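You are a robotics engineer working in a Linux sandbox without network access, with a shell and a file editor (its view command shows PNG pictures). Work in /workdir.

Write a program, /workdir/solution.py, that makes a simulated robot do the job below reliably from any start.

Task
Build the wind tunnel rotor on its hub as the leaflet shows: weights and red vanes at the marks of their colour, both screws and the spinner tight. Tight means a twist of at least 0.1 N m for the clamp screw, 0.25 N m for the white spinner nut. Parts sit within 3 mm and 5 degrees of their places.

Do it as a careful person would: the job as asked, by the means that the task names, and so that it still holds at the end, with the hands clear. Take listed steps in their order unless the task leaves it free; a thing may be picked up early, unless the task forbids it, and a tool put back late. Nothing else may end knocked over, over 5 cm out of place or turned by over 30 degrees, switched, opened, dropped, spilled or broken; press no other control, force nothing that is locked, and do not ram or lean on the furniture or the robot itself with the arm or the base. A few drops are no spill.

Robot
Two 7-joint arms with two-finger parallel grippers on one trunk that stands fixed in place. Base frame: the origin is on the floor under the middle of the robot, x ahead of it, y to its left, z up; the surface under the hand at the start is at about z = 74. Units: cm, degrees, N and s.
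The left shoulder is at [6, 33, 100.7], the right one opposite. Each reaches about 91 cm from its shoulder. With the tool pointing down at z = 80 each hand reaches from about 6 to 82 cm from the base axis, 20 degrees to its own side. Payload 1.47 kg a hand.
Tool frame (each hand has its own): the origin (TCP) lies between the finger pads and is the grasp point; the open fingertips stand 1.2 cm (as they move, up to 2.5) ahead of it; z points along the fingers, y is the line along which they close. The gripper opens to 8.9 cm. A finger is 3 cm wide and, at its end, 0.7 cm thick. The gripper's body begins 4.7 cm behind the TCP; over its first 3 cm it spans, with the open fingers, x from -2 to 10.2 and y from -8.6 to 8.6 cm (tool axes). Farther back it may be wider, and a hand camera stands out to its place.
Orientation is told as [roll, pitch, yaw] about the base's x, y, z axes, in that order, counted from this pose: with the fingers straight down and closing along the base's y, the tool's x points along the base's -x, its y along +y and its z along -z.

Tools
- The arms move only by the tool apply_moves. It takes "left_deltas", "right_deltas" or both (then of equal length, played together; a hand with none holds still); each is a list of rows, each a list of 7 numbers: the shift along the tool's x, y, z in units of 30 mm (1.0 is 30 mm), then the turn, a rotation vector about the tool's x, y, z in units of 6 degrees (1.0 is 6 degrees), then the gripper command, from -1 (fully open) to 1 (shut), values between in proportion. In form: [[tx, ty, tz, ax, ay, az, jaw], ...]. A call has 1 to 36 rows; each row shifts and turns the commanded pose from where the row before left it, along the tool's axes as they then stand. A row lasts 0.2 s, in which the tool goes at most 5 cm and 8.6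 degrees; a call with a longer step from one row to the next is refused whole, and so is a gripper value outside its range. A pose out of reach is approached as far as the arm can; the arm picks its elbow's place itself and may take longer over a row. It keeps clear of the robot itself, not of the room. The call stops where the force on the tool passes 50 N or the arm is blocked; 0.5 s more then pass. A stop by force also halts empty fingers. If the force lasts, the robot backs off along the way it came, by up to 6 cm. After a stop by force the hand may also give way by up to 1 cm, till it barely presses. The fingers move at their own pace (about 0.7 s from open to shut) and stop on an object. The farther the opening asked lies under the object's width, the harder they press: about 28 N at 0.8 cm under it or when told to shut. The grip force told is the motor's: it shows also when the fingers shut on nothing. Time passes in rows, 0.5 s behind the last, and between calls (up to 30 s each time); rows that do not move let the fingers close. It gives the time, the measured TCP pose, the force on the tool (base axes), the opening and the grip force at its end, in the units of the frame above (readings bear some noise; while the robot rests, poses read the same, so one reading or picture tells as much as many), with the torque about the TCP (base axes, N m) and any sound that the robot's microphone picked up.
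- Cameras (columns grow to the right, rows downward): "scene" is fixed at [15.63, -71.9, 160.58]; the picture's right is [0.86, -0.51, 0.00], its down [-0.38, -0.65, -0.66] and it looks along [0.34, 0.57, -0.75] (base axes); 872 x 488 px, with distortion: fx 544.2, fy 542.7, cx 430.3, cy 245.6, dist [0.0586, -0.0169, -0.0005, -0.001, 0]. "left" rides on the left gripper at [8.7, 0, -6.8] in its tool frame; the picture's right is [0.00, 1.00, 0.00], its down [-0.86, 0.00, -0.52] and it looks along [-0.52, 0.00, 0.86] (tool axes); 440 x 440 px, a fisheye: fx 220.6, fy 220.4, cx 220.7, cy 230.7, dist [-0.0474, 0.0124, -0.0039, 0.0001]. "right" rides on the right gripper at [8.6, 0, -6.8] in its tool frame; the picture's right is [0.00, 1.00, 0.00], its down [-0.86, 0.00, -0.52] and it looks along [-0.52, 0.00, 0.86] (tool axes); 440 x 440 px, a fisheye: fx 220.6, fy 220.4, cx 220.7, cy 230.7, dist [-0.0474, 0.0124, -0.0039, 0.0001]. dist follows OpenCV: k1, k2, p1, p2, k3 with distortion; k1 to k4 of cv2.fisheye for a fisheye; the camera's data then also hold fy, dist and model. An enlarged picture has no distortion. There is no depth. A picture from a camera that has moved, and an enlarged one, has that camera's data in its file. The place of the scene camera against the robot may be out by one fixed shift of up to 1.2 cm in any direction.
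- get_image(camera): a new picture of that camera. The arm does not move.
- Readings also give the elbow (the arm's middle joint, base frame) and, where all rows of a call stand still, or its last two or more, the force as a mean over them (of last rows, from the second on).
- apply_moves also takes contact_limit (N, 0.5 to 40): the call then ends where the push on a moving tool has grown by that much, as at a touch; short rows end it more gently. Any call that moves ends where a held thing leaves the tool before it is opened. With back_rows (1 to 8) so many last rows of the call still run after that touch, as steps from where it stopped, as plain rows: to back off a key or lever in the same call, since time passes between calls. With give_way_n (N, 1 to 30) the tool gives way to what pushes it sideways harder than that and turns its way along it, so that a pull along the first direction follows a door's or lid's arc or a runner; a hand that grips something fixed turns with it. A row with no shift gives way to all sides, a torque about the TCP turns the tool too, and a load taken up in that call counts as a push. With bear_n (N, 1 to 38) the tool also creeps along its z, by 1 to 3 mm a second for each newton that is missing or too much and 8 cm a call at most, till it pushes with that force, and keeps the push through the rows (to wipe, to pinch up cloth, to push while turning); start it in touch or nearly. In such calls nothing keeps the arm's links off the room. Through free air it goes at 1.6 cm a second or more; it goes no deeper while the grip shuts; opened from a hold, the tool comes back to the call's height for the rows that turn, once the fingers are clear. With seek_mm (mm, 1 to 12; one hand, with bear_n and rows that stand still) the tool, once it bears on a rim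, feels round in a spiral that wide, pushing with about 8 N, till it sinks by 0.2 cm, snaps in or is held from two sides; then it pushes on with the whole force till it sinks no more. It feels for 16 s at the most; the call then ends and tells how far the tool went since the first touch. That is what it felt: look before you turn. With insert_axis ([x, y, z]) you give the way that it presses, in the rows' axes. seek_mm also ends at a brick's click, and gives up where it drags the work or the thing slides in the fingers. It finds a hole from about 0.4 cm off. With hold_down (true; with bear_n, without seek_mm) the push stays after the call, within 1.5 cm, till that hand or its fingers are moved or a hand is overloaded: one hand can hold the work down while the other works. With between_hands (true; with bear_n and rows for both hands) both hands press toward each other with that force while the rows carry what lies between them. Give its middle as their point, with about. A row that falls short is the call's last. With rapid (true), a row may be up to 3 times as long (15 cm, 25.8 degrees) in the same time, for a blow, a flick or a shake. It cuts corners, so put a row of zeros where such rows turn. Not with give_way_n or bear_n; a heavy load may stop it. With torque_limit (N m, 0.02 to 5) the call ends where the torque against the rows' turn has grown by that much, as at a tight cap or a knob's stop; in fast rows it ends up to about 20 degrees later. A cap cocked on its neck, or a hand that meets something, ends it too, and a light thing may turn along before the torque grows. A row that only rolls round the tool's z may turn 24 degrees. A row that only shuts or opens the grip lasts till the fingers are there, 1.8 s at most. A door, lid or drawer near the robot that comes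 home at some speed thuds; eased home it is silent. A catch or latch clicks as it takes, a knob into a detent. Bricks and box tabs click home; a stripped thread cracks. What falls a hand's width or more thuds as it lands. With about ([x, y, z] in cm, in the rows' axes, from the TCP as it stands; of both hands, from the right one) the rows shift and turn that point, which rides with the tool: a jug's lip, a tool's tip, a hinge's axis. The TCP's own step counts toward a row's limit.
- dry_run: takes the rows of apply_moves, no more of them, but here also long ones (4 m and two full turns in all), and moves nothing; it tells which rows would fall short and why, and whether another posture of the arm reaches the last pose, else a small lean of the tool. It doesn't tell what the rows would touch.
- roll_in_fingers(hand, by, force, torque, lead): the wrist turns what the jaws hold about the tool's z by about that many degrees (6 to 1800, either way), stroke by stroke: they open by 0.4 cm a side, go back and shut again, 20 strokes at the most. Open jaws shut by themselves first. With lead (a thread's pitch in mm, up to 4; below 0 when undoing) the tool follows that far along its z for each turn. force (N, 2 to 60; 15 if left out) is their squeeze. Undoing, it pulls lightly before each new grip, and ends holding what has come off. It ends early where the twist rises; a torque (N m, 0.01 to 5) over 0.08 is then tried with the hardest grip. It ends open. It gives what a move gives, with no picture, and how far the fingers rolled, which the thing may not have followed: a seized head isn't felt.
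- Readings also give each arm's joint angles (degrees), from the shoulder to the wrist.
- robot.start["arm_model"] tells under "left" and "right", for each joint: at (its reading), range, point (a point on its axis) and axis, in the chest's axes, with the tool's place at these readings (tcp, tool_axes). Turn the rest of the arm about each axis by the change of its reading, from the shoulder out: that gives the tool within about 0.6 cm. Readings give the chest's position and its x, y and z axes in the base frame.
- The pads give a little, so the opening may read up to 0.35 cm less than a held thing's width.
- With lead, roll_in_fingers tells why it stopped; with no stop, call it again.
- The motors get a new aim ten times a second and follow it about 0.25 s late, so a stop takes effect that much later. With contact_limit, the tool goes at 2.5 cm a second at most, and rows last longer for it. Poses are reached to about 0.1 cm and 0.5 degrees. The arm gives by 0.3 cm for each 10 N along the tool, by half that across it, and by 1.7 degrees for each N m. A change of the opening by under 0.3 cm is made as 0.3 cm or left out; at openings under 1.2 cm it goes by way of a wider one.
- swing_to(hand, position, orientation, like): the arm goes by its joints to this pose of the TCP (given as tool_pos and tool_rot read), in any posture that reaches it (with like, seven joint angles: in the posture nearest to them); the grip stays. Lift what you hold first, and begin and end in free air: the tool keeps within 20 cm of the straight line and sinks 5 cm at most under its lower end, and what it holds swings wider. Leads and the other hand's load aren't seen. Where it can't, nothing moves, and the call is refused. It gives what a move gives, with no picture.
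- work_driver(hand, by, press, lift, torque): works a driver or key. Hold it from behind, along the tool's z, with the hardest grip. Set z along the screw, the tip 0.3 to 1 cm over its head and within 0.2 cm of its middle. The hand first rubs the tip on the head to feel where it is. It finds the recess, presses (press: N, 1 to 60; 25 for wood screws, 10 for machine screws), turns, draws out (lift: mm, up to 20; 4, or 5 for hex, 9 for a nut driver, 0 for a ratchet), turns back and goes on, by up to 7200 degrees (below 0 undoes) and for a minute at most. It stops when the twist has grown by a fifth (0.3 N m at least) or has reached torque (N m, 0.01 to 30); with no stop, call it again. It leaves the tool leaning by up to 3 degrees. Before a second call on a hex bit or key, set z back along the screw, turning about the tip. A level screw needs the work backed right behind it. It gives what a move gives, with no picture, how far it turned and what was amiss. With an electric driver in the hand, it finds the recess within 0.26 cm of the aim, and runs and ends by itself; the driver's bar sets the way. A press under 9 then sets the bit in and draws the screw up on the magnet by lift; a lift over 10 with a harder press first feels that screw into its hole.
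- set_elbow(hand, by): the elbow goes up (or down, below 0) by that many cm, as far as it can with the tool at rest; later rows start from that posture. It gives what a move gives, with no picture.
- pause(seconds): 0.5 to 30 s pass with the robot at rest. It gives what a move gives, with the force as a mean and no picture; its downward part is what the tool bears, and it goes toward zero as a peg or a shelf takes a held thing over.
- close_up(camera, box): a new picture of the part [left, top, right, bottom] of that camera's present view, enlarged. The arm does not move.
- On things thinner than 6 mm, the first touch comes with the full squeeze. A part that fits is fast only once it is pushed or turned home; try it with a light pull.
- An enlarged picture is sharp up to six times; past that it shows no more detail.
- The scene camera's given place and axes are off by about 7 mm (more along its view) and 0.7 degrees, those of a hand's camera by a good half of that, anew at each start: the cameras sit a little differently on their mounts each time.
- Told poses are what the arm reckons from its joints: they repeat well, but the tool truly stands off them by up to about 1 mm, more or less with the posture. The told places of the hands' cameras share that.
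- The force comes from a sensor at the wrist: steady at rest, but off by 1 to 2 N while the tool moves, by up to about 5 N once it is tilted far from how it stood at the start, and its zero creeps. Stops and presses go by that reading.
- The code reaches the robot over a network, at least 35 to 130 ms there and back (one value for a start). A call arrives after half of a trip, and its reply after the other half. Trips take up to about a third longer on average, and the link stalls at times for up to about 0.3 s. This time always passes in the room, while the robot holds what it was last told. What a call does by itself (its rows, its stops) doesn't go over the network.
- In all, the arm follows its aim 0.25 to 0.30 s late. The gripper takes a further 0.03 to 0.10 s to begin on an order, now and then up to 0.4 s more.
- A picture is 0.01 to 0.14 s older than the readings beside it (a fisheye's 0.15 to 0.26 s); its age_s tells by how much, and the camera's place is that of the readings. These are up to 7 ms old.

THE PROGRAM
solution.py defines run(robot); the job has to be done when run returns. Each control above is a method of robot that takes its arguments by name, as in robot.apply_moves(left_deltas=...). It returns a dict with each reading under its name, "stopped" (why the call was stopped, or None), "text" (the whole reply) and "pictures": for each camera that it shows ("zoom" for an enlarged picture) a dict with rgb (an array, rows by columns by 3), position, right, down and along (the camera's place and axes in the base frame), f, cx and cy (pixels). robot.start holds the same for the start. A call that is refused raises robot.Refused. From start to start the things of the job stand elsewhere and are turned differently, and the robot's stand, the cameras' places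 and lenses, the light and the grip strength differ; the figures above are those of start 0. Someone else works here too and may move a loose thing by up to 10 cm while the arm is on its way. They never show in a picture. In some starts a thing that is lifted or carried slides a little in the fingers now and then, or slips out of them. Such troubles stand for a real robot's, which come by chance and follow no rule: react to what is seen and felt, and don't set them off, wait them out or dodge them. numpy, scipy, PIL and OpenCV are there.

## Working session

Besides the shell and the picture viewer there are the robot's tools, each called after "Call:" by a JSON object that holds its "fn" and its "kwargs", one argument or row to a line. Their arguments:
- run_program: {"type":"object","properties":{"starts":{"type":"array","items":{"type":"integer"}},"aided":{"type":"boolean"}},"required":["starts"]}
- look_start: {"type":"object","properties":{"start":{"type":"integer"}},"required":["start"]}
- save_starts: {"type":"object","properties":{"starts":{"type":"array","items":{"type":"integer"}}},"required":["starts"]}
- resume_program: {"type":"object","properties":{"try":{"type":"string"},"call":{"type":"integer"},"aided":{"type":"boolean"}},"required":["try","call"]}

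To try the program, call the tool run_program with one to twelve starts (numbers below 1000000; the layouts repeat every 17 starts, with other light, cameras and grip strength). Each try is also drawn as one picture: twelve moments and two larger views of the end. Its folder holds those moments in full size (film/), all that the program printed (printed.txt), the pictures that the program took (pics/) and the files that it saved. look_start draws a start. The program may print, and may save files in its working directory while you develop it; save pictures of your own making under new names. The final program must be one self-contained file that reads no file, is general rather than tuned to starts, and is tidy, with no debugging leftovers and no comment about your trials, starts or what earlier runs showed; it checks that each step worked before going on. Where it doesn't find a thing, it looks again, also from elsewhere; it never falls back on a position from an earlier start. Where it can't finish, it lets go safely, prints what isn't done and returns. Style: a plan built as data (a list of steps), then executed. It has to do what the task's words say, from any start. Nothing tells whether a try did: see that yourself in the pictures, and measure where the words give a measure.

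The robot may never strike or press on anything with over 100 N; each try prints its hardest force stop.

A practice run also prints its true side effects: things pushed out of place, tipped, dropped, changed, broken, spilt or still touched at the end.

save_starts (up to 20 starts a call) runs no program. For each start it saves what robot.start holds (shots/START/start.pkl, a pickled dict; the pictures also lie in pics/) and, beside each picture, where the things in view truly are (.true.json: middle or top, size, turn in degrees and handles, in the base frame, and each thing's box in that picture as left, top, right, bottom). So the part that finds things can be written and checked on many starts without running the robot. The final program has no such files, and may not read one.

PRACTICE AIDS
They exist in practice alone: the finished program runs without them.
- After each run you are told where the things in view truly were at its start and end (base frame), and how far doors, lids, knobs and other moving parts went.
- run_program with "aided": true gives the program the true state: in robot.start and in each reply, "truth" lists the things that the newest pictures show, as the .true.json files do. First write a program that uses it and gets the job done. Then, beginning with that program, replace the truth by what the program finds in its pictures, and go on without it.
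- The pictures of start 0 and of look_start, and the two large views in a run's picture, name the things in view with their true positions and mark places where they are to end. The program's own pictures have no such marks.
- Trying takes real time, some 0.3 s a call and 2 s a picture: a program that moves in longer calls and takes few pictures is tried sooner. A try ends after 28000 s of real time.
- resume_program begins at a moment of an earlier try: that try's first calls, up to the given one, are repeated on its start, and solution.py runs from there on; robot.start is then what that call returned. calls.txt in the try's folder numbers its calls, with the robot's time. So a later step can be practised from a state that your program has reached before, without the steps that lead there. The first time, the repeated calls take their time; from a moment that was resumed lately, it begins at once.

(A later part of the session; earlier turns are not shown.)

Call:
{"fn": "run_program", "kwargs": {
  "starts": [32,33,34,35,36,37,38,39,40,41,42,43]
}}

```text
start 32: the program ran to its end; ended at 1684 s after 707 calls; force stops 0; side effects: none; picture: runs/026_start32/film.png
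truly, at the start (base frame, cm): brass balance weight middle [39.4, 29.5, 75.4], turned 163.0 degrees; brass balance weight middle [45.0, 3.8, 75.4], turned 99.0 degrees; blue balance weight middle [40.6, 18.7, 76.0], turned -74.0 degrees; blue balance weight middle [42.9, 10.6, 76.0], turned -74.0 degrees; steel dowel pin middle [40.7, 33.2, 76.2], turned -12.0 degrees; steel dowel pin middle [44.6, 19.8, 76.8], turned -74.0 degrees; black rotor vane middle [49.1, -24.0, 75.1], turned 99.0 degrees; black rotor vane middle [70.0, -36.3, 76.6], turned -81.0 degrees; red gauge vane middle [49.3, -39.7, 76.6], turned -81.0 degrees; black rotor vane middle [71.2, -14.6, 75.1], turned 21.0 degrees; black rotor vane middle [76.8, -25.3, 75.1], turned 98.0 degrees; black rotor vane middle [53.4, -39.0, 76.6], turned -81.0 degrees; red gauge vane middle [65.9, -37.0, 76.6], turned -81.0 degrees; black rotor vane middle [45.2, -40.4, 76.6], turned -81.0 degrees; rotor clamp disc middle [59.6, 16.9, 75.0], turned 89.0 degrees; yellow power ring middle [49.5, 32.2, 74.9], turned -68.0 degrees
truly, at the end (base frame, cm): brass balance weight middle [59.8, -10.2, 80.4], turned -153.0 degrees; brass balance weight middle [54.8, -10.8, 80.4], turned 114.0 degrees; blue balance weight middle [54.2, -5.8, 80.4], turned 164.0 degrees; blue balance weight middle [59.3, -5.2, 80.4], turned 44.0 degrees; steel dowel pin middle [53.5, -8.4, 81.2], turned -62.0 degrees; steel dowel pin middle [60.6, -7.6, 81.2], turned 150.0 degrees; black rotor vane middle [51.6, 1.6, 80.6], turned 119.0 degrees; black rotor vane middle [62.4, -17.7, 80.5], turned -61.0 degrees; red gauge vane middle [47.4, -13.4, 80.5], turned -151.0 degrees; black rotor vane middle [60.1, 2.7, 80.5], turned 74.0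 degrees; black rotor vane middle [46.4, -5.0, 80.6], turned 164.0 degrees; black rotor vane middle [54.0, -18.7, 80.5], turned -106.0 degrees; red gauge vane middle [66.7, -2.6, 80.6], turned 29.0 degrees; black rotor vane middle [67.7, -11.0, 80.6], turned -16.0 degrees; rotor clamp disc middle [57.1, -8.0, 83.0], turned 97.0 degrees; yellow power ring middle [57.1, -8.0, 85.0], turned 145.0 degrees
left []
real 1749 cpu 118

start 33: the program ran to its end; ended at 2285 s after 906 calls; force stops 0; side effects: none; picture: runs/026_start33/film.png
truly, at the start (base frame, cm): brass balance weight middle [29.9, 32.9, 75.4], turned 117.0 degrees; brass balance weight middle [30.9, 22.5, 75.4], turned 152.0 degrees; blue balance weight middle [29.9, 27.3, 75.4], turned -134.0 degrees; blue balance weight middle [37.4, 8.4, 75.4], turned -46.0 degrees; steel dowel pin middle [40.5, 31.6, 76.8], turned -90.0 degrees; steel dowel pin middle [40.5, 27.4, 76.8], turned -90.0 degrees; black rotor vane middle [50.0, -30.1, 76.6], turned -84.0 degrees; black rotor vane middle [69.7, -31.2, 75.2], turned 2.0 degrees; red gauge vane middle [41.7, -31.1, 76.6], turned -84.0 degrees; black rotor vane middle [54.2, -29.7, 76.6], turned -84.0 degrees; black rotor vane middle [67.9, -12.3, 75.1], turned 16.0 degrees; black rotor vane middle [39.8, -12.9, 75.1], turned 164.0 degrees; red gauge vane middle [58.4, -29.2, 76.6], turned -84.0 degrees; black rotor vane middle [42.2, -19.1, 75.1], turned -16.0 degrees; rotor clamp disc middle [57.8, 19.7, 75.0], turned 139.0 degrees; yellow power ring middle [41.9, 48.1, 74.9], turned -148.0 degrees
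truly, at the end (base frame, cm): brass balance weight middle [53.3, -4.3, 80.4], turned 82.0 degrees; brass balance weight middle [48.2, -4.7, 80.4], turned 169.0 degrees; blue balance weight middle [47.9, 0.5, 80.4], turned 85.0 degrees; blue balance weight middle [53.1, 0.7, 80.4], turned -35.0 degrees; steel dowel pin middle [47.0, -2.1, 81.2], turned -21.0 degrees; steel dowel pin middle [54.3, -1.7, 81.2], turned 116.0 degrees; black rotor vane middle [40.1, 1.7, 80.5], turned 161.0 degrees; black rotor vane middle [55.5, -11.9, 80.5], turned -64.0 degrees; red gauge vane middle [40.6, -6.8, 80.5], turned -154.0 degrees; black rotor vane middle [47.0, -12.4, 80.5], turned -109.0 degrees; black rotor vane middle [54.3, 8.6, 80.5], turned 71.0 degrees; black rotor vane middle [61.1, -5.6, 80.5], turned -19.0 degrees; red gauge vane middle [60.6, 2.9, 80.6], turned 26.0 degrees; black rotor vane middle [45.8, 8.0, 80.5], turned 116.0 degrees; rotor clamp disc middle [50.7, -2.0, 83.0], turned 93.0 degrees; yellow power ring middle [50.6, -2.0, 85.0], turned 143.0 degrees
fit brass weight 1: the brass weight slipped out of the right hand
fit black vane 1: the clamp disc is not where it was
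fit black vane 4: the black vane slipped out of the right hand
start the spinner on its thread: the spinner slipped out of the right hand
left []
real 2344 cpu 188

start 34: the program ran to its end; ended at 1814 s after 736 calls; force stops 0; side effects: none; picture: runs/026_start34/film.png
truly, at the start (base frame, cm): brass balance weight middle [32.3, 41.5, 75.4], turned -33.0 degrees; brass balance weight middle [36.3, 12.9, 76.0], turned -51.0 degrees; blue balance weight middle [37.5, 31.7, 75.4], turned 97.0 degrees; blue balance weight middle [38.9, 9.6, 76.0], turned -51.0 degrees; steel dowel pin middle [49.7, 24.6, 76.2], turned -67.0 degrees; steel dowel pin middle [36.9, 18.8, 76.8], turned -51.0 degrees; black rotor vane middle [58.2, -33.3, 76.6], turned -76.0 degrees; black rotor vane middle [70.4, -30.3, 76.6], turned -76.0 degrees; red gauge vane middle [43.5, -16.6, 75.1], turned 77.0 degrees; black rotor vane middle [62.2, -32.3, 76.6], turned -76.0 degrees; black rotor vane middle [74.5, -29.4, 76.6], turned -76.0 degrees; black rotor vane middle [54.1, -34.3, 76.6], turned -76.0 degrees; red gauge vane middle [67.1, -3.5, 75.1], turned 136.0 degrees; black rotor vane middle [45.5, -27.4, 75.1], turned 13.0 degrees; rotor clamp disc middle [61.4, 15.4, 75.0], turned 8.0 degrees; yellow power ring middle [47.4, 31.0, 74.9], turned 30.0 degrees
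truly, at the end (base frame, cm): brass balance weight middle [57.6, -8.1, 80.4], turned 48.0 degrees; brass balance weight middle [52.5, -9.3, 80.4], turned -39.0 degrees; blue balance weight middle [51.4, -4.4, 80.4], turned -1.0 degrees; blue balance weight middle [56.3, -3.2, 80.4], turned -40.0 degrees; steel dowel pin middle [58.0, -5.3, 81.2], turned 14.0 degrees; steel dowel pin middle [51.0, -7.1, 81.2], turned -82.0 degrees; black rotor vane middle [47.9, 2.7, 80.5], turned 127.0 degrees; black rotor vane middle [52.8, -17.2, 80.5], turned -98.0 degrees; red gauge vane middle [45.5, -12.8, 80.5], turned -143.0 degrees; black rotor vane middle [56.1, 4.7, 80.5], turned 81.0 degrees; black rotor vane middle [61.1, -15.1, 80.5], turned -53.0 degrees; black rotor vane middle [43.5, -4.5, 80.5], turned 171.0 degrees; red gauge vane middle [63.4, 0.4, 80.5], turned 37.0 degrees; black rotor vane middle [65.4, -7.9, 80.5], turned -9.0 degrees; rotor clamp disc middle [54.5, -6.2, 83.0], turned 105.0 degrees; yellow power ring middle [54.5, -6.2, 85.0], turned -125.0 degrees
fit black vane 1: the black vane is not to be made out in the left hand
left []
real 1916 cpu 144

start 35: the program ran to its end; ended at 1823 s after 751 calls; force stops 0; side effects: none; picture: runs/026_start35/film.png
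truly, at the start (base frame, cm): brass balance weight middle [33.4, 19.1, 76.0], turned -76.0 degrees; brass balance weight middle [30.1, 8.5, 75.4], turned 18.0 degrees; blue balance weight middle [34.4, 15.0, 76.0], turned -76.0 degrees; blue balance weight middle [38.8, -0.3, 75.4], turned -139.0 degrees; steel dowel pin middle [37.4, 20.1, 76.8], turned -76.0 degrees; steel dowel pin middle [38.5, 16.0, 76.8], turned -76.0 degrees; black rotor vane middle [53.8, -33.7, 75.1], turned -172.0 degrees; black rotor vane middle [70.9, -40.3, 76.6], turned -77.0 degrees; red gauge vane middle [50.4, -45.1, 76.6], turned -77.0 degrees; black rotor vane middle [62.7, -42.2, 76.6], turned -77.0 degrees; black rotor vane middle [77.4, -12.5, 75.1], turned 79.0 degrees; black rotor vane middle [54.5, -44.1, 76.6], turned -77.0 degrees; red gauge vane middle [68.4, -24.8, 75.1], turned 54.0 degrees; black rotor vane middle [48.8, -26.7, 75.2], turned 27.0 degrees; rotor clamp disc middle [56.1, 18.3, 75.0], turned 110.0 degrees; yellow power ring middle [42.9, 36.3, 74.9], turned 131.0 degrees
truly, at the end (base frame, cm): brass balance weight middle [59.4, -17.5, 80.4], turned 95.0 degrees; brass balance weight middle [54.5, -18.6, 80.4], turned 111.0 degrees; blue balance weight middle [53.3, -13.7, 80.4], turned 94.0 degrees; blue balance weight middle [58.3, -12.5, 80.4], turned -113.0 degrees; steel dowel pin middle [52.9, -16.4, 81.2], turned -100.0 degrees; steel dowel pin middle [59.9, -14.8, 81.2], turned -101.0 degrees; black rotor vane middle [49.9, -6.6, 80.5], turned 126.0 degrees; black rotor vane middle [62.9, -24.6, 80.5], turned -54.0 degrees; red gauge vane middle [47.4, -22.0, 80.6], turned -144.0 degrees; black rotor vane middle [54.6, -26.5, 80.5],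 turned -99.0 degrees; black rotor vane middle [58.1, -4.6, 80.5], turned 81.0 degrees; black rotor vane middle [45.4, -13.8, 80.5], turned 171.0 degrees; red gauge vane middle [65.3, -9.1, 80.6], turned 36.0 degrees; black rotor vane middle [67.3, -17.4, 80.5], turned -9.0 degrees; rotor clamp disc middle [56.4, -15.6, 83.0], turned 103.0 degrees; yellow power ring middle [56.4, -15.6, 85.0], turned -29.0 degrees
left []
real 1912 cpu 130

start 36: the program ran to its end; ended at 1834 s after 722 calls; force stops 0; side effects: none; picture: runs/026_start36/film.png
truly, at the start (base frame, cm): brass balance weight middle [46.3, 46.2, 75.4], turned -178.0 degrees; brass balance weight middle [35.4, 28.1, 75.4], turned 158.0 degrees; blue balance weight middle [31.8, 39.3, 75.4], turned -44.0 degrees; blue balance weight middle [53.6, 19.0, 75.4], turned 30.0 degrees; steel dowel pin middle [41.2, 47.4, 76.2], turned 42.0 degrees; steel dowel pin middle [42.0, 36.4, 76.8], turned -82.0 degrees; black rotor vane middle [62.0, -20.5, 76.6], turned -81.0 degrees; black rotor vane middle [74.4, -18.6, 76.6], turned -81.0 degrees; red gauge vane middle [53.7, -21.7, 76.6], turned -81.0 degrees; black rotor vane middle [50.8, -7.0, 75.1], turned 142.0 degrees; black rotor vane middle [76.2, -2.1, 75.1], turned 26.0 degrees; black rotor vane middle [57.8, -21.1, 76.6], turned -81.0 degrees; red gauge vane middle [70.3, -19.2, 76.6], turned -81.0 degrees; black rotor vane middle [49.5, -22.4, 76.6], turned -81.0 degrees; rotor clamp disc middle [66.3, 24.7, 75.0], turned -64.0 degrees; yellow power ring middle [64.5, 45.4, 74.9], turned -71.0 degrees
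truly, at the end (base frame, cm): brass balance weight middle [59.7, 4.4, 80.4], turned -89.0 degrees; brass balance weight middle [54.7, 3.8, 80.4], turned -4.0 degrees; blue balance weight middle [53.9, 8.8, 80.4], turned -121.0 degrees; blue balance weight middle [59.0, 9.5, 80.4], turned 130.0 degrees; steel dowel pin middle [53.3, 6.1, 81.2], turned 123.0 degrees; steel dowel pin middle [60.4, 7.1, 81.2], turned 15.0 degrees; black rotor vane middle [54.1, -4.1, 80.5], turned -104.0 degrees; black rotor vane middle [62.5, -2.9, 80.6], turned -59.0 degrees; red gauge vane middle [47.3, 0.9, 80.6], turned -149.0 degrees; black rotor vane middle [59.5, 17.4, 80.6], turned 76.0 degrees; black rotor vane middle [51.2, 16.1, 80.6], turned 121.0 degrees; black rotor vane middle [46.1, 9.4, 80.6], turned 166.0 degrees; red gauge vane middle [66.4, 12.2, 80.6], turned 30.0 degrees; black rotor vane middle [67.6, 3.9, 80.6], turned -14.0 degrees; rotor clamp disc middle [56.8, 6.6, 83.0], turned 97.0 degrees; yellow power ring middle [56.9, 6.6, 85.0], turned -104.0 degrees
left []
real 1898 cpu 139

start 37: the program ran to its end; ended at 2031 s after 828 calls; force stops 0; side effects: none; picture: runs/026_start37/film.png
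truly, at the start (base frame, cm): brass balance weight middle [27.9, 15.4, 75.4], turned -176.0 degrees; brass balance weight middle [31.5, 1.4, 75.4], turned -83.0 degrees; blue balance weight middle [32.6, 14.8, 76.0], turned -81.0 degrees; blue balance weight middle [36.9, -3.2, 75.4], turned 45.0 degrees; steel dowel pin middle [40.8, 24.7, 76.2], turned -157.0 degrees; steel dowel pin middle [36.8, 15.5, 76.8], turned -81.0 degrees; black rotor vane middle [52.2, -40.5, 76.6], turned -80.0 degrees; black rotor vane middle [65.4, -13.2, 75.1], turned 53.0 degrees; red gauge vane middle [38.5, -20.6, 75.1], turned 50.0 degrees; black rotor vane middle [56.3, -39.7, 76.6], turned -80.0 degrees; black rotor vane middle [68.7, -37.6, 76.6], turned -80.0 degrees; black rotor vane middle [48.0, -41.2, 76.6], turned -80.0 degrees; red gauge vane middle [60.5, -39.0, 76.6], turned -80.0 degrees; black rotor vane middle [38.1, -45.4, 74.8], turned -69.0 degrees; rotor clamp disc middle [54.4, 5.8, 75.0], turned 19.0 degrees; yellow power ring middle [47.6, 35.2, 74.9], turned -4.0 degrees
truly, at the end (base frame, cm): brass balance weight middle [53.8, -18.0, 80.4], turned -15.0 degrees; brass balance weight middle [48.8, -18.7, 80.4], turned -52.0 degrees; blue balance weight middle [48.1, -13.6, 80.4], turned -105.0 degrees; blue balance weight middle [53.1, -13.0, 80.4], turned 73.0 degrees; steel dowel pin middle [47.4, -16.3, 81.2], turned 169.0 degrees; steel dowel pin middle [54.5, -15.3, 81.3], turned 136.0 degrees; black rotor vane middle [45.3, -6.2, 80.5], turned 120.0 degrees; black rotor vane middle [61.7, -18.6, 80.6], turned -15.0 degrees; red gauge vane middle [60.5, -10.2, 80.6], turned 30.0 degrees; black rotor vane middle [53.7, -5.1, 80.5], turned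 75.0 degrees; black rotor vane middle [48.1, -26.6, 80.5], turned -105.0 degrees; black rotor vane middle [40.2, -13.0, 80.5], turned 165.0 degrees; red gauge vane middle [41.4, -21.5, 80.6], turned -150.0 degrees; black rotor vane middle [56.6, -25.4, 80.5], turned -59.0 degrees; rotor clamp disc middle [50.9, -15.9, 83.0], turned 97.0 degrees; yellow power ring middle [50.9, -15.8, 85.0], turned -61.0 degrees
fit black vane 1: the left arm fell 4.2 cm and 4 degrees short
start the spinner on its thread: the spinner is not where it was
left []
real 2173 cpu 168

start 38: the program ran to its end; ended at 2001 s after 781 calls; force stops 0; side effects: none; picture: runs/026_start38/film.png
truly, at the start (base frame, cm): brass balance weight middle [42.4, 31.1, 75.4], turned -169.0 degrees; brass balance weight middle [39.8, 15.7, 76.0], turned -107.0 degrees; blue balance weight middle [33.4, 21.8, 75.4], turned 57.0 degrees; blue balance weight middle [31.9, 15.1, 75.4], turned -33.0 degrees; steel dowel pin middle [41.3, 37.6, 76.2], turned 6.0 degrees; steel dowel pin middle [33.2, 26.9, 76.2], turned 14.0 degrees; black rotor vane middle [44.7, -38.8, 76.6], turned -99.0 degrees; black rotor vane middle [67.2, -22.4, 75.1], turned -97.0 degrees; red gauge vane middle [36.4, -37.5, 76.6], turned -99.0 degrees; black rotor vane middle [50.7, -23.8, 75.1], turned 138.0 degrees; black rotor vane middle [61.3, -41.4, 76.6], turned -99.0 degrees; black rotor vane middle [40.5, -38.1, 76.6], turned -99.0 degrees; red gauge vane middle [53.0, -40.1, 76.6], turned -99.0 degrees; black rotor vane middle [34.6, -19.8, 75.1], turned 80.0 degrees; rotor clamp disc middle [63.7, 2.5, 75.0], turned 179.0 degrees; yellow power ring middle [50.7, 46.8, 74.9], turned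 88.0 degrees
truly, at the end (base frame, cm): brass balance weight middle [52.1, -12.2, 80.4], turned 47.0 degrees; brass balance weight middle [46.9, -12.1, 80.4], turned -9.0 degrees; blue balance weight middle [47.1, -7.0, 80.4], turned 20.0 degrees; blue balance weight middle [52.2, -7.2, 80.4], turned 162.0 degrees; steel dowel pin middle [46.0, -9.5, 81.3], turned -47.0 degrees; steel dowel pin middle [53.2, -9.7, 81.2], turned -42.0 degrees; black rotor vane middle [45.1, -19.8, 80.5], turned -114.0 degrees; black rotor vane middle [45.6, 0.7, 80.6], turned 111.0 degrees; red gauge vane middle [39.2, -13.6, 80.6], turned -159.0 degrees; black rotor vane middle [54.1, 0.5, 80.5], turned 66.0 degrees; black rotor vane middle [53.6, -20.0, 80.5], turned -69.0 degrees; black rotor vane middle [39.5, -5.1, 80.5], turned 156.0 degrees; red gauge vane middle [59.9, -5.6, 80.6], turned 21.0 degrees; black rotor vane middle [59.7, -14.1, 80.5], turned -24.0 degrees; rotor clamp disc middle [49.6, -9.6, 83.0], turned -92.0 degrees; yellow power ring middle [49.6, -9.6, 85.0], turned 136.0 degrees
tighten screw 2: the screw is not in its hole
left []
real 2110 cpu 145

start 39: the program ran to its end; ended at 2942 s after 1074 calls; force stops 0; side effects: rig spinner on the floor; picture: runs/026_start39/film.png
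truly, at the start (base frame, cm): brass balance weight middle [43.3, 22.0, 75.4], turned -14.0 degrees; brass balance weight middle [52.8, 15.1, 76.0], turned -60.0 degrees; blue balance weight middle [50.7, 18.7, 76.0], turned -60.0 degrees; blue balance weight middle [48.2, -1.3, 75.4], turned -54.0 degrees; steel dowel pin middle [52.2, 24.5, 76.8], turned -60.0 degrees; steel dowel pin middle [54.3, 20.9, 76.8], turned -60.0 degrees; black rotor vane middle [58.6, -39.7, 76.6], turned -90.0 degrees; black rotor vane middle [71.2, -39.5, 76.6], turned -90.0 degrees; red gauge vane middle [50.2, -39.7, 76.6], turned -90.0 degrees; black rotor vane middle [62.8, -39.6, 76.6], turned -90.0 degrees; black rotor vane middle [79.1, -37.4, 74.9], turned 87.0 degrees; black rotor vane middle [54.4, -39.7, 76.6], turned -90.0 degrees; red gauge vane middle [71.9, -27.6, 75.1], turned -163.0 degrees; black rotor vane middle [44.9, -44.5, 75.2], turned -91.0 degrees; rotor clamp disc middle [72.5, 5.5, 75.0], turned 77.0 degrees; yellow power ring middle [75.5, 21.6, 74.9], turned 35.0 degrees
truly, at the end (base frame, cm): brass balance weight middle [63.0, -15.3, 80.4], turned -143.0 degrees; brass balance weight middle [58.0, -15.4, 80.4], turned 37.0 degrees; blue balance weight middle [57.9, -10.3, 80.4], turned -81.0 degrees; blue balance weight middle [63.0, -10.3, 80.4], turned 165.0 degrees; steel dowel pin middle [56.8, -12.8, 81.2], turned 9.0 degrees; steel dowel pin middle [64.0, -12.8, 81.2], turned -20.0 degrees; black rotor vane middle [56.1, -2.6, 80.5], turned 113.0 degrees; black rotor vane middle [56.3, -23.1, 80.6], turned -112.0 degrees; red gauge vane middle [50.2, -17.2, 80.6], turned -157.0 degrees; black rotor vane middle [64.6, -2.5, 80.6], turned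 68.0 degrees; black rotor vane middle [70.7, -17.0, 80.6], turned -22.0 degrees; black rotor vane middle [50.1, -8.6, 80.5], turned 158.0 degrees; red gauge vane middle [70.7, -8.5, 80.6], turned 23.0 degrees; black rotor vane middle [64.8, -23.1, 80.6], turned -67.0 degrees; rotor clamp disc middle [60.4, -12.9, 83.0], turned -90.0 degrees; yellow power ring middle [60.5, -12.8, 85.0], turned 6.0 degrees
fit black vane 5: the fingers closed to 0.0 cm, which is not the black vane's width
tighten the spinner: the spinner is not tight; its top is -0.7 cm off its height
tighten the spinner: the spinner is not tight; its top is -0.7 cm off its height
tighten the spinner: the spinner is not tight; its top is -0.7 cm off its height
tighten the spinner: the spinner is not tight; its top is -0.7 cm off its height
tighten the spinner: the spinner is not tight; its top is -0.7 cm off its height
tighten the spinner: the spinner is not tight; its top is -0.7 cm off its height
tighten the spinner: the spinner is not tight; its top is -0.7 cm off its height
tighten the spinner: the spinner is not tight; its top is -0.7 cm off its height
tighten the spinner: the spinner is not tight; its top is -0.7 cm off its height
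tighten the spinner: the spinner is not tight; its top is -0.7 cm off its height
left ['tighten the spinner']
real 2690 cpu 183

start 40: the program ran to its end; ended at 1785 s after 720 calls; force stops 0; side effects: none; picture: runs/026_start40/film.png
truly, at the start (base frame, cm): brass balance weight middle [46.0, 22.0, 75.4], turned -128.0 degrees; brass balance weight middle [53.8, 20.3, 76.0], turned -109.0 degrees; blue balance weight middle [45.0, 9.0, 75.4], turned 21.0 degrees; blue balance weight middle [43.7, 18.0, 75.4], turned -29.0 degrees; steel dowel pin middle [47.5, 17.0, 76.2], turned -40.0 degrees; steel dowel pin middle [59.1, 23.0, 76.8], turned -109.0 degrees; black rotor vane middle [56.3, -38.8, 76.6], turned -90.0 degrees; black rotor vane middle [68.9, -38.7, 76.6], turned -90.0 degrees; red gauge vane middle [47.9, -38.8, 76.6], turned -90.0 degrees; black rotor vane middle [61.6, -27.4, 75.1], turned -144.0 degrees; black rotor vane middle [82.5, -34.8, 75.1], turned -72.0 degrees; black rotor vane middle [52.1, -38.8, 76.6], turned -90.0 degrees; red gauge vane middle [64.7, -38.7, 76.6], turned -90.0 degrees; black rotor vane middle [48.0, -26.6, 75.1], turned -6.0 degrees; rotor clamp disc middle [73.4, 12.5, 75.0], turned -89.0 degrees; yellow power ring middle [74.1, 32.7, 74.9], turned 126.0 degrees
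truly, at the end (base frame, cm): brass balance weight middle [62.8, -13.2, 80.4], turned 103.0 degrees; brass balance weight middle [57.6, -13.1, 80.4], turned -24.0 degrees; blue balance weight middle [62.9, -8.2, 80.4], turned 11.0 degrees; blue balance weight middle [57.8, -8.0, 80.4], turned -47.0 degrees; steel dowel pin middle [63.9, -10.7, 81.2], turned -77.0 degrees; steel dowel pin middle [56.7, -10.5, 81.2], turned -114.0 degrees; black rotor vane middle [55.7, -20.8, 80.5], turned -114.0 degrees; black rotor vane middle [64.2, -21.0, 80.5], turned -69.0 degrees; red gauge vane middle [49.9, -14.6, 80.6], turned -159.0 degrees; black rotor vane middle [64.8, -0.5, 80.6], turned 66.0 degrees; black rotor vane middle [70.4, -15.2, 80.5], turned -24.0 degrees; black rotor vane middle [50.2, -6.0, 80.5], turned 156.0 degrees; red gauge vane middle [70.7, -6.7, 80.5], turned 20.0 degrees; black rotor vane middle [56.3, -0.3, 80.5], turned 111.0 degrees; rotor clamp disc middle [60.2, -10.6, 83.0], turned -92.0 degrees; yellow power ring middle [60.3, -10.7, 85.0], turned 97.0 degrees
fit black vane 6: the right forearm has no room on the way to the black vane
left []
real 1866 cpu 117

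start 41: the program ran to its end; ended at 1992 s after 832 calls; force stops 0; side effects: none; picture: runs/026_start41/film.png
truly, at the start (base frame, cm): brass balance weight middle [33.0, 17.3, 75.4], turned -167.0 degrees; brass balance weight middle [29.8, 20.3, 75.4], turned 83.0 degrees; blue balance weight middle [33.8, 25.7, 75.4], turned -77.0 degrees; blue balance weight middle [32.3, 5.7, 75.4], turned -16.0 degrees; steel dowel pin middle [33.7, 22.3, 76.2], turned -159.0 degrees; steel dowel pin middle [44.7, 27.8, 76.8], turned -72.0 degrees; black rotor vane middle [58.6, -33.8, 76.6], turned -85.0 degrees; black rotor vane middle [71.5, -11.9, 75.1], turned -11.0 degrees; red gauge vane middle [38.4, -23.7, 75.1], turned 160.0 degrees; black rotor vane middle [62.8, -33.5, 76.6], turned -85.0 degrees; black rotor vane middle [80.2, -37.2, 75.1], turned -87.0 degrees; black rotor vane middle [54.4, -34.2, 76.6], turned -85.0 degrees; red gauge vane middle [67.0, -33.1, 76.6], turned -85.0 degrees; black rotor vane middle [44.6, -39.6, 75.2], turned -79.0 degrees; rotor clamp disc middle [61.1, 12.9, 75.0], turned -170.0 degrees; yellow power ring middle [65.3, 27.4, 74.9], turned -9.0 degrees
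truly, at the end (base frame, cm): brass balance weight middle [47.0, -9.2, 80.4], turned -78.0 degrees; brass balance weight middle [52.0, -8.5, 80.4], turned 53.0 degrees; blue balance weight middle [46.2, -4.2, 80.4], turned -37.0 degrees; blue balance weight middle [51.2, -3.4, 80.4], turned 115.0 degrees; steel dowel pin middle [52.7, -5.8, 81.2], turned 159.0 degrees; steel dowel pin middle [45.5, -6.9, 81.2], turned 1.0 degrees; black rotor vane middle [38.3, -3.5, 80.6], turned 165.0 degrees; black rotor vane middle [51.8, 4.4, 80.6], turned 76.0 degrees; red gauge vane middle [58.6, -0.6, 80.5], turned 31.0 degrees; black rotor vane middle [46.4, -17.1, 80.5], turned -104.0 degrees; black rotor vane middle [59.9, -9.0, 80.5], turned -14.0 degrees; black rotor vane middle [43.4, 3.2, 80.5], turned 121.0 degrees; red gauge vane middle [39.5, -12.0, 80.5], turned -149.0 degrees; black rotor vane middle [54.8, -15.8, 80.5], turned -59.0 degrees; rotor clamp disc middle [49.1, -6.3, 83.0], turned -81.0 degrees; yellow power ring middle [49.1, -6.3, 85.0], turned -43.0 degrees
fit clamp disc 1: the clamp disc slipped out of the right hand
fit screw 1: the fingers closed to 0.0 cm, which is not the screw's width
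left []
real 2135 cpu 140

start 42: the program ran to its end; ended at 1772 s after 734 calls; force stops 0; side effects: none; picture: runs/026_start42/film.png
truly, at the start (base frame, cm): brass balance weight middle [44.1, 11.2, 75.4], turned -48.0 degrees; brass balance weight middle [55.9, -2.2, 76.0], turned -76.0 degrees; blue balance weight middle [38.5, -4.0, 75.4], turned 50.0 degrees; blue balance weight middle [40.9, -24.4, 75.4], turned 118.0 degrees; steel dowel pin middle [58.0, 6.9, 76.8], turned -76.0 degrees; steel dowel pin middle [59.0, 2.9, 76.8], turned -76.0 degrees; black rotor vane middle [43.9, -55.1, 76.6], turned -107.0 degrees; black rotor vane middle [56.0, -58.7, 76.6], turned -107.0 degrees; red gauge vane middle [35.2, -37.9, 75.1], turned 122.0 degrees; black rotor vane middle [47.9, -56.3, 76.6], turned -107.0 degrees; black rotor vane middle [60.4, -62.0, 76.3], turned 78.0 degrees; black rotor vane middle [39.9, -53.9, 76.6], turned -107.0 degrees; red gauge vane middle [53.2, -41.8, 75.1], turned 140.0 degrees; black rotor vane middle [31.8, -51.5, 76.6], turned -107.0 degrees; rotor clamp disc middle [82.4, 19.4, 75.0], turned -152.0 degrees; yellow power ring middle [59.4, -15.7, 74.9], turned 85.0 degrees
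truly, at the end (base frame, cm): brass balance weight middle [54.4, -30.2, 80.4], turned -85.0 degrees; brass balance weight middle [49.5, -29.1, 80.4], turned 25.0 degrees; blue balance weight middle [50.6, -24.0, 80.4], turned -77.0 degrees; blue balance weight middle [55.6, -25.3, 80.4], turned -6.0 degrees; steel dowel pin middle [49.0, -26.3, 81.2], turned 144.0 degrees; steel dowel pin middle [56.0, -28.0, 81.2], turned -111.0 degrees; black rotor vane middle [43.5, -20.7, 80.5], turned 145.0 degrees; black rotor vane middle [54.4, -38.1, 80.5], turned -80.0 degrees; red gauge vane middle [41.6, -29.0, 80.6], turned -171.0 degrees; black rotor vane middle [59.0, -18.1, 80.5], turned 54.0 degrees; black rotor vane middle [61.6, -33.6, 80.5], turned -35.0 degrees; black rotor vane middle [50.7, -16.2, 80.5], turned 100.0 degrees; red gauge vane middle [63.5, -25.3, 80.5], turned 9.0 degrees; black rotor vane middle [46.1, -36.2, 80.5], turned -125.0 degrees; rotor clamp disc middle [52.5, -27.1, 83.0], turned -103.0 degrees; yellow power ring middle [52.5, -27.2, 85.0], turned 142.0 degrees
left []
real 1810 cpu 121

start 43: the program ran to its end; ended at 1643 s after 658 calls; force stops 0; side effects: none; picture: runs/026_start43/film.png
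truly, at the start (base frame, cm): brass balance weight middle [38.3, 26.3, 75.4], turned -175.0 degrees; brass balance weight middle [43.3, 10.6, 76.0], turned -76.0 degrees; blue balance weight middle [42.3, 14.7, 76.0], turned -76.0 degrees; blue balance weight middle [30.7, 6.4, 75.4], turned 83.0 degrees; steel dowel pin middle [31.5, 17.3, 76.2], turned -55.0 degrees; steel dowel pin middle [46.4, 15.7, 76.8], turned -76.0 degrees; black rotor vane middle [38.5, -25.3, 75.1], turned -19.0 degrees; black rotor vane middle [62.6, -39.3, 76.6], turned -80.0 degrees; red gauge vane middle [41.9, -43.0, 76.6], turned -80.0 degrees; black rotor vane middle [54.3, -40.7, 76.6], turned -80.0 degrees; black rotor vane middle [61.3, -22.5, 74.9], turned 128.0 degrees; black rotor vane middle [46.1, -42.2, 76.6], turned -80.0 degrees; red gauge vane middle [58.5, -40.0, 76.6], turned -80.0 degrees; black rotor vane middle [37.8, -43.7, 76.6], turned -80.0 degrees; rotor clamp disc middle [61.6, 7.4, 75.0], turned -81.0 degrees; yellow power ring middle [53.4, 28.4, 74.9], turned -108.0 degrees
truly, at the end (base frame, cm): brass balance weight middle [52.2, -13.6, 80.4], turned 51.0 degrees; brass balance weight middle [47.2, -14.2, 80.4], turned -75.0 degrees; blue balance weight middle [51.6, -8.5, 80.4], turned -75.0 degrees; blue balance weight middle [46.6, -9.1, 80.4], turned -44.0 degrees; steel dowel pin middle [45.8, -11.7, 81.2], turned 156.0 degrees; steel dowel pin middle [53.0, -11.0, 81.2], turned -107.0 degrees; black rotor vane middle [44.0, -1.7, 80.6], turned 119.0 degrees; black rotor vane middle [54.8, -21.0, 80.5], turned -61.0 degrees; red gauge vane middle [39.7, -16.7, 80.6], turned -151.0 degrees; black rotor vane middle [46.3, -22.0, 80.5],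 turned -106.0 degrees; black rotor vane middle [52.5, -0.7, 80.5], turned 74.0 degrees; black rotor vane middle [38.7, -8.3, 80.5], turned 164.0 degrees; red gauge vane middle [59.1, -6.0, 80.6], turned 29.0 degrees; black rotor vane middle [60.1, -14.4, 80.5], turned -16.0 degrees; rotor clamp disc middle [49.4, -11.4, 83.0], turned -84.0 degrees; yellow power ring middle [49.4, -11.4, 85.0], turned -144.0 degrees
left []
real 1714 cpu 106
```

```bash
cd /workdir; grep -n "STEP" runs/026_start39/log.txt | tail -14 | cut -c1-100; n=$(grep -n "STEP start the spinner" runs/026_start39/log.txt | head -1 | cut -d: -f1); sed -n "$n,+62p" runs/026_start39/log.txt | cut -c1-330
```

```text
774:[696 1574s r1623 p143] STEP put the driver back
793:[713 1619s r1679 p146] STEP fit yellow ring 1
826:[740 1689s r1760 p151] STEP fit green ring 1
855:[763 1748s r1819 p154] STEP start the spinner on its thread
875:[778 1798s r1868 p157] STEP tighten the spinner
885:[785 1848s r1904 p157] STEP tighten the spinner
895:[792 1896s r1940 p157] STEP tighten the spinner
977:[901 2170s r2156 p188] STEP tighten the spinner
992:[913 2232s r2199 p188] STEP tighten the spinner
1002:[920 2279s r2232 p188] STEP tighten the spinner
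1017:[932 2338s r2275 p188] STEP tighten the spinner
1104:[1046 2543s r2438 p219] STEP tighten the spinner
1115:[1054 2602s r2476 p219] STEP tighten the spinner
1125:[1061 2647s r2507 p219] STEP tighten the spinner
[763 1748s r1819 p154] STEP start the spinner on its thread
[763 1748s r1820 p154] route spinner [ 54.5  -50.82  76.8 ] [('right', 5.35, 0.4)]
   #764 apply r 17 {} p[54.42, -50.85, 84.06] r[0.2, -0.1, -70.3] F[-0.2, -0.3, 0.6] T[0.07, -0.05, -0.03] w6.76 g0.0 q[-20, 18, -1, 116, 0, 46, -130]  right joints allow a turn about the tool's z of: [340.0, -50.0] | stops so far: 1
[765 1752s r1823 p155] sight spinner [-0.   -0.06] 1.15 0.95
   #766 apply r 17 {'contact_limit': 4.0} p[54.55, -50.82, 76.53] r[-0.2, 0.1, -71.3] F[-0.5, 0.0, 0.3] T[0.03, -0.09, -0.02] w6.76 g0.0 q[-20, 27, 0, 118, 0, 36, -129]  right joints allow a turn about the tool's z of: [340.0, -80.0] | stops so far: 1
[766 1756s r1825 p155] reach 0.00 [ 0.03  0.07 -0.  ]
[767 1756s r1826 p156] sight spinner [-0.03 -0.08] 1.02 0.79
   #768 apply r 3 {} p[54.56, -50.82, 76.55] r[-0.1, 0.1, -71.3] F[-0.3, 0.1, 0.2] T[0.02, -0.07, -0.02] w5.36 g28.0 q[-20, 27, 0, 118, 0, 36, -129]  right joints allow a turn about the tool's z of: [340.0, -80.0] | stops so far: 1
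[768 1758s r1828 p156] width 5.36 5.35
   #769 apply r 5 {'contact_limit': 25} p[54.49, -50.82, 78.07] r[-0.1, 0.1, -71.3] F[0.0, -0.2, 0.0] T[0.07, -0.02, -0.02] w5.36 g27.2 q[-20, 25, 0, 118, 0, 38, -129]  right joints allow a turn about the tool's z of: [340.0, -80.0] | stops so far: 1
   #770 apply r 34 {} p[60.42, -12.69, 93.1] r[-0.1, -0.1, -36.9] F[-0.2, -0.3, -0.7] T[0.08, -0.05, -0.02] w5.36 g28.1 q[6, 24, 18, 92, -8, 65, -118]  right joints allow a turn about the tool's z of: [310.0, -60.0] | stops so far: 1
[771 1768s r1839 p157] load [-0.06 -0.   -0.01] 0.00 0.90
   #772 apply r 2 {} p[60.35, -12.79, 91.44] r[-0.2, -0.1, -36.9] F[-0.2, 0.2, -0.7] T[0.0, -0.04, -0.03] w5.36 g27.8 q[6, 25, 18, 94, -8, 62, -117]  right joints allow a turn about the tool's z of: [310.0, -60.0] | stops so far: 1
   #773 apply r 2 {} p[60.46, -12.81, 91.54] r[-0.1, -0.1, -36.9] F[-0.4, -0.1, -0.3] T[0.05, -0.08, -0.02] w5.36 g27.8 q[6, 25, 18, 94, -8, 63, -117]  right joints allow a turn about the tool's z of: [310.0, -60.0] | stops so far: 1
   #774 apply r 2 {} p[60.47, -12.73, 91.53] r[0.3, 0.1, -36.9] F[-0.4, 0.0, -0.2] T[0.04, -0.08, -0.03] w5.36 g27.6 q[5, 25, 18, 94, -8, 62, -118]  right joints allow a turn about the tool's z of: [310.0, -60.0] | stops so far: 1
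   #775 apply r 2 {} p[60.36, -12.77, 91.53] r[-0.1, -0.1, -36.4] F[0.0, -0.4, -0.6] T[0.08, -0.02, -0.03] w5.36 g27.5 q[6, 25, 18, 94, -8, 62, -118]  right joints allow a turn about the tool's z of: [310.0, -60.0] | stops so far: 1
   #776 apply r 7 {'contact_limit': 4.0} p[60.34, -12.74, 90.61] r[-0.2, -0.1, -36.5] F[-2.5, 0.3, -3.2] T[-0.01, -0.15, -0.03] w5.31 g27.1 q[8, 25, 16, 95, -8, 61, -118] stopped in row 5 (right hand): the force on the tool changed by as much as was asked; the commanded pose now lies on the row's line, as far along as the tool g
[776 1774s r1845 p157] insert spinner -0.10 [-2.5  0.3 -3.2] [-0.06  0.03]
   #777 roll_ r 0 {'hand': 'right', 'by': 540, 'lead': 1.5, 'torque': 0.4} p[60.51, -12.81, 90.54] r[0.1, 0.4, -146.7] F[-0.1, 0.1, 0.2] T[0.22, 0.1, -0.12] w0.97 g27.7 q[18, 24, 2, 96, -1, 60, -12] the grip shut on nothing heard: thud, thud, thud | stops so far: 1 | fingers rolled: 290.0 | strokes: 2 | stopped: the grip shut on
   #778 apply r 6 {} p[60.41, -12.84, 98.04] r[0.1, 0.5, -146.7] F[-0.1, -0.2, 0.0] T[0.05, -0.04, -0.03] w0.87 g0.0 q[18, 21, 3, 88, -1, 71, -12]  right joints allow a turn about the tool's z of: [200.0, -170.0] | stops so far: 1
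[778 1798s r1868 p157] STEP tighten the spinner
   #779 apply r 16 {} p[60.46, -12.79, 97.91] r[0.0, 0.0, -36.8] F[-0.4, 0.1, 0.6] T[0.02, -0.08, -0.03] w6.76 g0.1 q[6, 22, 18, 87, -7, 72, -118]  right joints allow a turn about the tool's z of: [310.0, -60.0] | stops so far: 1
   #780 apply r 17 {'contact_limit': 4.0} p[60.43, -12.81, 90.43] r[-0.1, 0.0, -36.9] F[-0.1, -0.2, 0.2] T[0.05, -0.03, -0.03] w6.76 g0.0 q[6, 25, 17, 95, -8, 61, -117]  right joints allow a turn about the tool's z of: [310.0, -60.0] | stops so far: 1
   #781 roll_ r 0 {'hand': 'right', 'by': 1800, 'lead': 1.5, 'torque': 0.4} p[60.48, -12.81, 90.48] r[0.2, -0.5, -167.6] F[-0.3, 0.1, 0.3] T[0.0, -0.06, -0.04] w1.63 g0.0 q[20, 25, 1, 94, -1, 61, 8] the twist at the wrist rose to the torque asked for stops so far: 1 | fingers rolled: 310.0 | strokes: 4 | stopped: the twist at th
   #782 apply r 6 {} p[60.52, -12.77, 98.05] r[0.2, -0.4, -167.6] F[-0.1, 0.2, 0.0] T[-0.01, -0.03, -0.03] w1.63 g0.1 q[20, 22, 1, 86, 0, 72, 8]  right joints allow a turn about the tool's z of: [170.0, -190.0] | stops so far: 1
   #783 apply r 25 {} p[60.53, -12.82, 97.77] r[-0.1, 0.0, -36.9] F[0.0, 0.1, -0.1] T[0.0, -0.01, -0.03] w0.0 g20.9 q[5, 22, 19, 87, -8, 72, -118]  right joints allow a turn about the tool's z of: [310.0, -60.0] | stops so far: 1
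   #784 apply r 13 {'contact_limit': 4.0} p[60.53, -12.79, 94.66] r[-0.1, 0.0, -36.9] F[0.3, 0.1, 0.1] T[0.0, 0.03, -0.03] w0.0 g21.2 q[5, 24, 19, 91, -8, 67, -118]  right joints allow a turn about the tool's z of: [310.0, -60.0] | stops so far: 1
[784 1846s r1903 p157] height spinner -0.70
   #785 apply r 6 {} p[60.55, -12.73, 102.14] r[-0.1, 0.0, -36.9] F[-0.2, 0.1, -0.7] T[0.0, -0.04, -0.03] w0.0 g20.9 q[6, 22, 19, 80, -7, 79, -118]  right joints allow a turn about the tool's z of: [300.0, -60.0] | stops so far: 1
[785 1848s r1904 p157] TROUBLE tighten the spinner the spinner is not tight; its top is -0.7 cm off its height
[785 1848s r1904 p157] STEP tighten the spinner
   #786 apply r 3 {} p[60.46, -12.89, 97.94] r[0.3, -0.1, -36.9] F[0.0, 0.0, 0.4] T[0.02, -0.02, -0.03] w6.81 g0.1 q[5, 22, 19, 88, -7, 72, -118]  right joints allow a turn about the tool's z of: [310.0, -60.0] | stops so far: 1
   #787 apply r 17 {'contact_limit': 4.0} p[60.48, -12.88, 90.45] r[0.3, -0.1, -36.9] F[-0.5, 0.0, 0.2] T[0.02, -0.09, -0.03] w6.81 g0.1 q[5, 25, 19, 95, -9, 61, -117]  right joints allow a turn about the tool's z of: [310.0, -60.0] | stops so far: 1
   #788 roll_ r 0 {'hand': 'right', 'by': 1800, 'lead': 1.5, 'torque': 0.4} p[60.55, -12.84, 90.55] r[0.0, -0.1, -174.2] F[-0.1, 0.1, 0.3] T[0.0, -0.03, -0.03] w1.63 g0.0 q[20, 24, 1, 95, 0, 61, 15] the twist at the wrist rose to the torque asked for stops so far: 1 | fingers rolled: 293.0 | strokes: 4 | stopped: the twist at th
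   #789 apply r 6 {} p[60.6, -12.82, 98.03] r[-0.1, -0.1, -174.2] F[-0.1, -0.1, -0.2] T[0.04, -0.02, -0.03] w1.63 g0.0 q[20, 22, 1, 86, 0, 72, 15]  right joints allow a turn about the tool's z of: [170.0, -200.0] | stops so far: 1
   #790 apply r 23 {} p[60.4, -12.84, 97.89] r[0.0, 0.0, -37.0] F[-0.2, -0.1, 0.2] T[0.02, -0.04, -0.02] w0.0 g20.8 q[5, 22, 19, 87, -8, 72, -118]  right joints allow a turn about the tool's z of: [300.0, -60.0] | stops so far: 1
   #791 apply r 13 {'contact_limit': 4.0} p[60.42, -12.84, 94.65] r[0.0, 0.1, -37.0] F[0.0, -0.1, 0.3] T[0.02, -0.01, -0.02] w0.0 g20.8 q[5, 23, 19, 91, -8, 67, -118]  right joints allow a turn about the tool's z of: [310.0, -60.0] | stops so far: 1
[791 1894s r1938 p157] height spinner -0.71
   #792 apply r 5 {} p[60.38, -12.8, 102.18] r[0.0, 0.0, -37.0] F[0.4, -0.2, 0.0] T[0.05, 0.05, -0.02] w0.0 g21.0 q[5, 22, 20, 81, -7, 79, -118]  right joints allow a turn about the tool's z of: [300.0, -60.0] | stops so far: 1
[792 1896s r1940 p157] TROUBLE tighten the spinner the spinner is not tight; its top is -0.7 cm off its height
[792 1896s r1940 p157] STEP tighten the spinner
   #793 apply r 3 {} p[60.51, -12.89, 97.88] r[0.0, -0.3, -37.0] F[-0.3, -0.1, -0.1] T[0.03, -0.05, -0.02] w6.81 g0.0 q[5, 22, 19, 87, -8, 72, -118]  right joints allow a turn about the tool's z of: [310.0, -60.0] | stops so far: 1
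   #794 apply r 17 {'contact_limit': 4.0} p[60.52, -12.89, 90.41] r[-0.2, 0.2, -36.5] F[-0.1, -0.2, 0.1] T[0.04, -0.03, -0.02] w6.81 g0.0 q[4, 26, 19, 95, -9, 62, -117]  right joints allow a turn about the tool's z of: [310.0, -60.0] | stops so far: 1
   #795 roll_ r 0 {'hand': 'right', 'by': 1800, 'lead': 1.5, 'torque': 0.4} p[60.46, -12.84, 90.57] r[-0.3, -0.1, -173.8] F[-0.5, 0.0, 0.5] T[0.02, -0.09, -0.02] w1.63 g0.0 q[18, 24, 2, 95, -1, 61, 15] it turns too hard, or the strokes slip, at about 0.34 N m stops so far: 1 | fingers rolled: 473.0 | strokes: 6 | stopped: it tur
   #796 roll_ r 0 {'hand': 'right', 'by': 1800, 'lead': 1.5, 'torque': 0.4} p[60.48, -12.84, 90.56] r[-0.5, 0.5, -140.6] F[0.1, 0.0, 0.0] T[0.02, 0.0, -0.03] w1.73 g0.0 q[12, 24, 9, 95, -4, 60, -17] the twist at the wrist rose to the torque asked for stops so far: 1 | fingers rolled: 311.0 | strokes: 8 | stopped: the twist at th
   #797 apply r 5 {} p[60.49, -12.88, 98.09] r[-0.5, 0.5, -140.6] F[-0.2, 0.0, 0.8] T[0.01, -0.04, -0.02] w1.73 g0.1 q[12, 21, 10, 87, -3, 71, -17]  right joints allow a turn about the tool's z of: [200.0, -180.0] | stops so far: 1
   #798 apply r 21 {} p[60.52, -12.93, 97.85] r[0.0, 0.2, -36.8] F[-0.2, -0.3, 0.5] T[0.06, -0.04, -0.03] w0.0 g21.7 q[1, 23, 23, 87, -9, 72, -117]  right joints allow a turn about the tool's z of: [300.0, -60.0] | stops so far: 1
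   #799 apply r 13 {'contact_limit': 4.0} p[60.49, -12.92, 94.61] r[0.0, 0.2, -36.9] F[-0.2, 0.3, 0.6] T[-0.03, -0.04, -0.03] w0.0 g21.2 q[1, 24, 23, 91, -10, 67, -117]  right joints allow a turn about the tool's z of: [310.0, -60.0] | stops so far: 1
[799 2023s r2029 p157] height spinner -0.75
   #800 apply r 6 {} p[60.44, -12.92, 102.09] r[0.1, 0.2, -36.8] F[-0.6, 0.0, 0.4] T[0.01, -0.1, -0.03] w0.0 g21.4 q[2, 22, 24, 81, -9, 79, -118]  right joints allow a turn about the tool's z of: [300.0, -60.0] | stops so far: 1
[800 2025s r2031 p157] TROUBLE tighten the spinner the spinner is not tight; its top is -0.7 cm off its height
   #801 apply r 22 {} p[53.12, -66.58, 120.77] r[-0.1, 14.9, -163.8] F[0.0, -0.1, 0.3] T[0.03, 0.0, -0.03] w8.88 g0.1 q[-36, 24, -9, 48, 17, 100, -56]  right joints allow a turn about the tool's z of: [240.0, -120.0] | stops so far: 1
   #802 apply r 1 {} p[53.13, -66.54, 120.77] r[-0.1, 14.9, -163.8] F[-0.2, -0.1, 0.2] T[0.04, -0.03, -0.03] w8.88 g0.0 q[-36, 24, -9, 48, 17, 100, -56]  right joints allow a turn about the tool's z of: [240.0, -120.0] | stops so far: 1
   #804 apply r 12 {} p[52.89, -37.2, 120.44] r[0.3, 15.2, 174.7] F[0.0, 0.1, 0.0] T[0.0, -0.01, -0.03] w8.88 g0.1 q[-13, -10, 7, 93, 1, 82, -1]  right joints allow a turn about the tool's z of: [180.0, -170.0] | stops so far: 1
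   #805 apply r 1 {} p[52.91, -37.24, 120.44] r[0.3, 15.2, 174.7] F[0.0, 0.1, 0.1] T[0.01, -0.01, -0.03] w8.88 g0.0 q[-13, -10, 7, 93, 1, 82, -1]  right joints allow a turn about the tool's z of: [180.0, -170.0] | stops so far: 1
   #807 apply r 12 {} p[53.61, -8.25, 120.46] r[0.1, 15.2, 155.6] F[-0.1, 0.2, 0.0] T[-0.01, -0.03, -0.04] w8.88 g0.0 q[10, 12, 30, 67, -19, 95, 60]  right joints allow a turn about the tool's z of: [110.0, -240.0] | stops so far: 1
   #808 apply r 1 {} p[53.59, -8.27, 120.45] r[0.1, 15.2, 155.6] F[-0.1, 0.2, -0.1] T[-0.01, -0.02, -0.04] w8.88 g0.1 q[10, 12, 30, 67, -19, 95, 60]  right joints allow a turn about the tool's z of: [110.0, -240.0] | stops so far: 1
   #810 apply r 17 {} p[32.95, -45.0, 113.96] r[0.1, -0.2, 159.7] F[0.2, 0.2, 0.3] T[-0.01, 0.02, -0.03] w8.88 g0.0 q[-10, -34, -9, 118, -5, 95, 2]  right joints allow a turn about the tool's z of: [260.0, -260.0] | stops so far: 1
   #811 apply l 17 {} p[53.12, 9.87, 120.91] r[-0.1, 15.1, -153.9] F[-0.4, 0.3, -0.2] T[-0.02, -0.06, -0.04] w8.88 g0.1 q[-5, 11, 45, 69, -22, 96, 62]  left joints allow a turn about the tool's z of: [250.0, -110.0] | stops so far: 1
   #812 apply l 1 {} p[53.11, 9.9, 120.91] r[-0.1, 15.1, -153.9] F[-0.5, 0.5, -0.1] T[-0.06, -0.08, -0.05] w8.88 g0.1 q[-5, 11, 45, 69, -22, 96, 62]  left joints allow a turn about the tool's z of: [250.0, -110.0] | stops so far: 1
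   #814 apply l 12 {} p[52.13, 39.02, 120.99] r[0.1, 14.9, -172.9] F[-0.4, 0.7, -0.2] T[-0.08, -0.07, -0.05] w8.88 g0.1 q[-26, -11, 16, 92, 4, 83, -3]  left joints allow a turn about the tool's z of: [170.0, -180.0] | stops so far: 1
   #815 apply l 1 {} p[52.13, 39.03, 120.98] r[0.0, 14.9, -172.9] F[-0.4, 0.7, -0.2] T[-0.1, -0.07, -0.05] w8.88 g0.0 q[-26, -11, 16, 92, 4, 83, -3]  left joints allow a turn about the tool's z of: [170.0, -180.0] | stops so far: 1
   #817 apply l 9 {} p[73.9, 39.28, 119.05] r[0.0, 30.0, -174.7] F[-0.6, 0.7, -0.1] T[-0.08, -0.09, -0.08] w8.88 g0.0 q[-21, 23, 23, 63, -11, 66, 5]  left joints allow a turn about the tool's z of: [190.0, -180.0] | stops so far: 1
```

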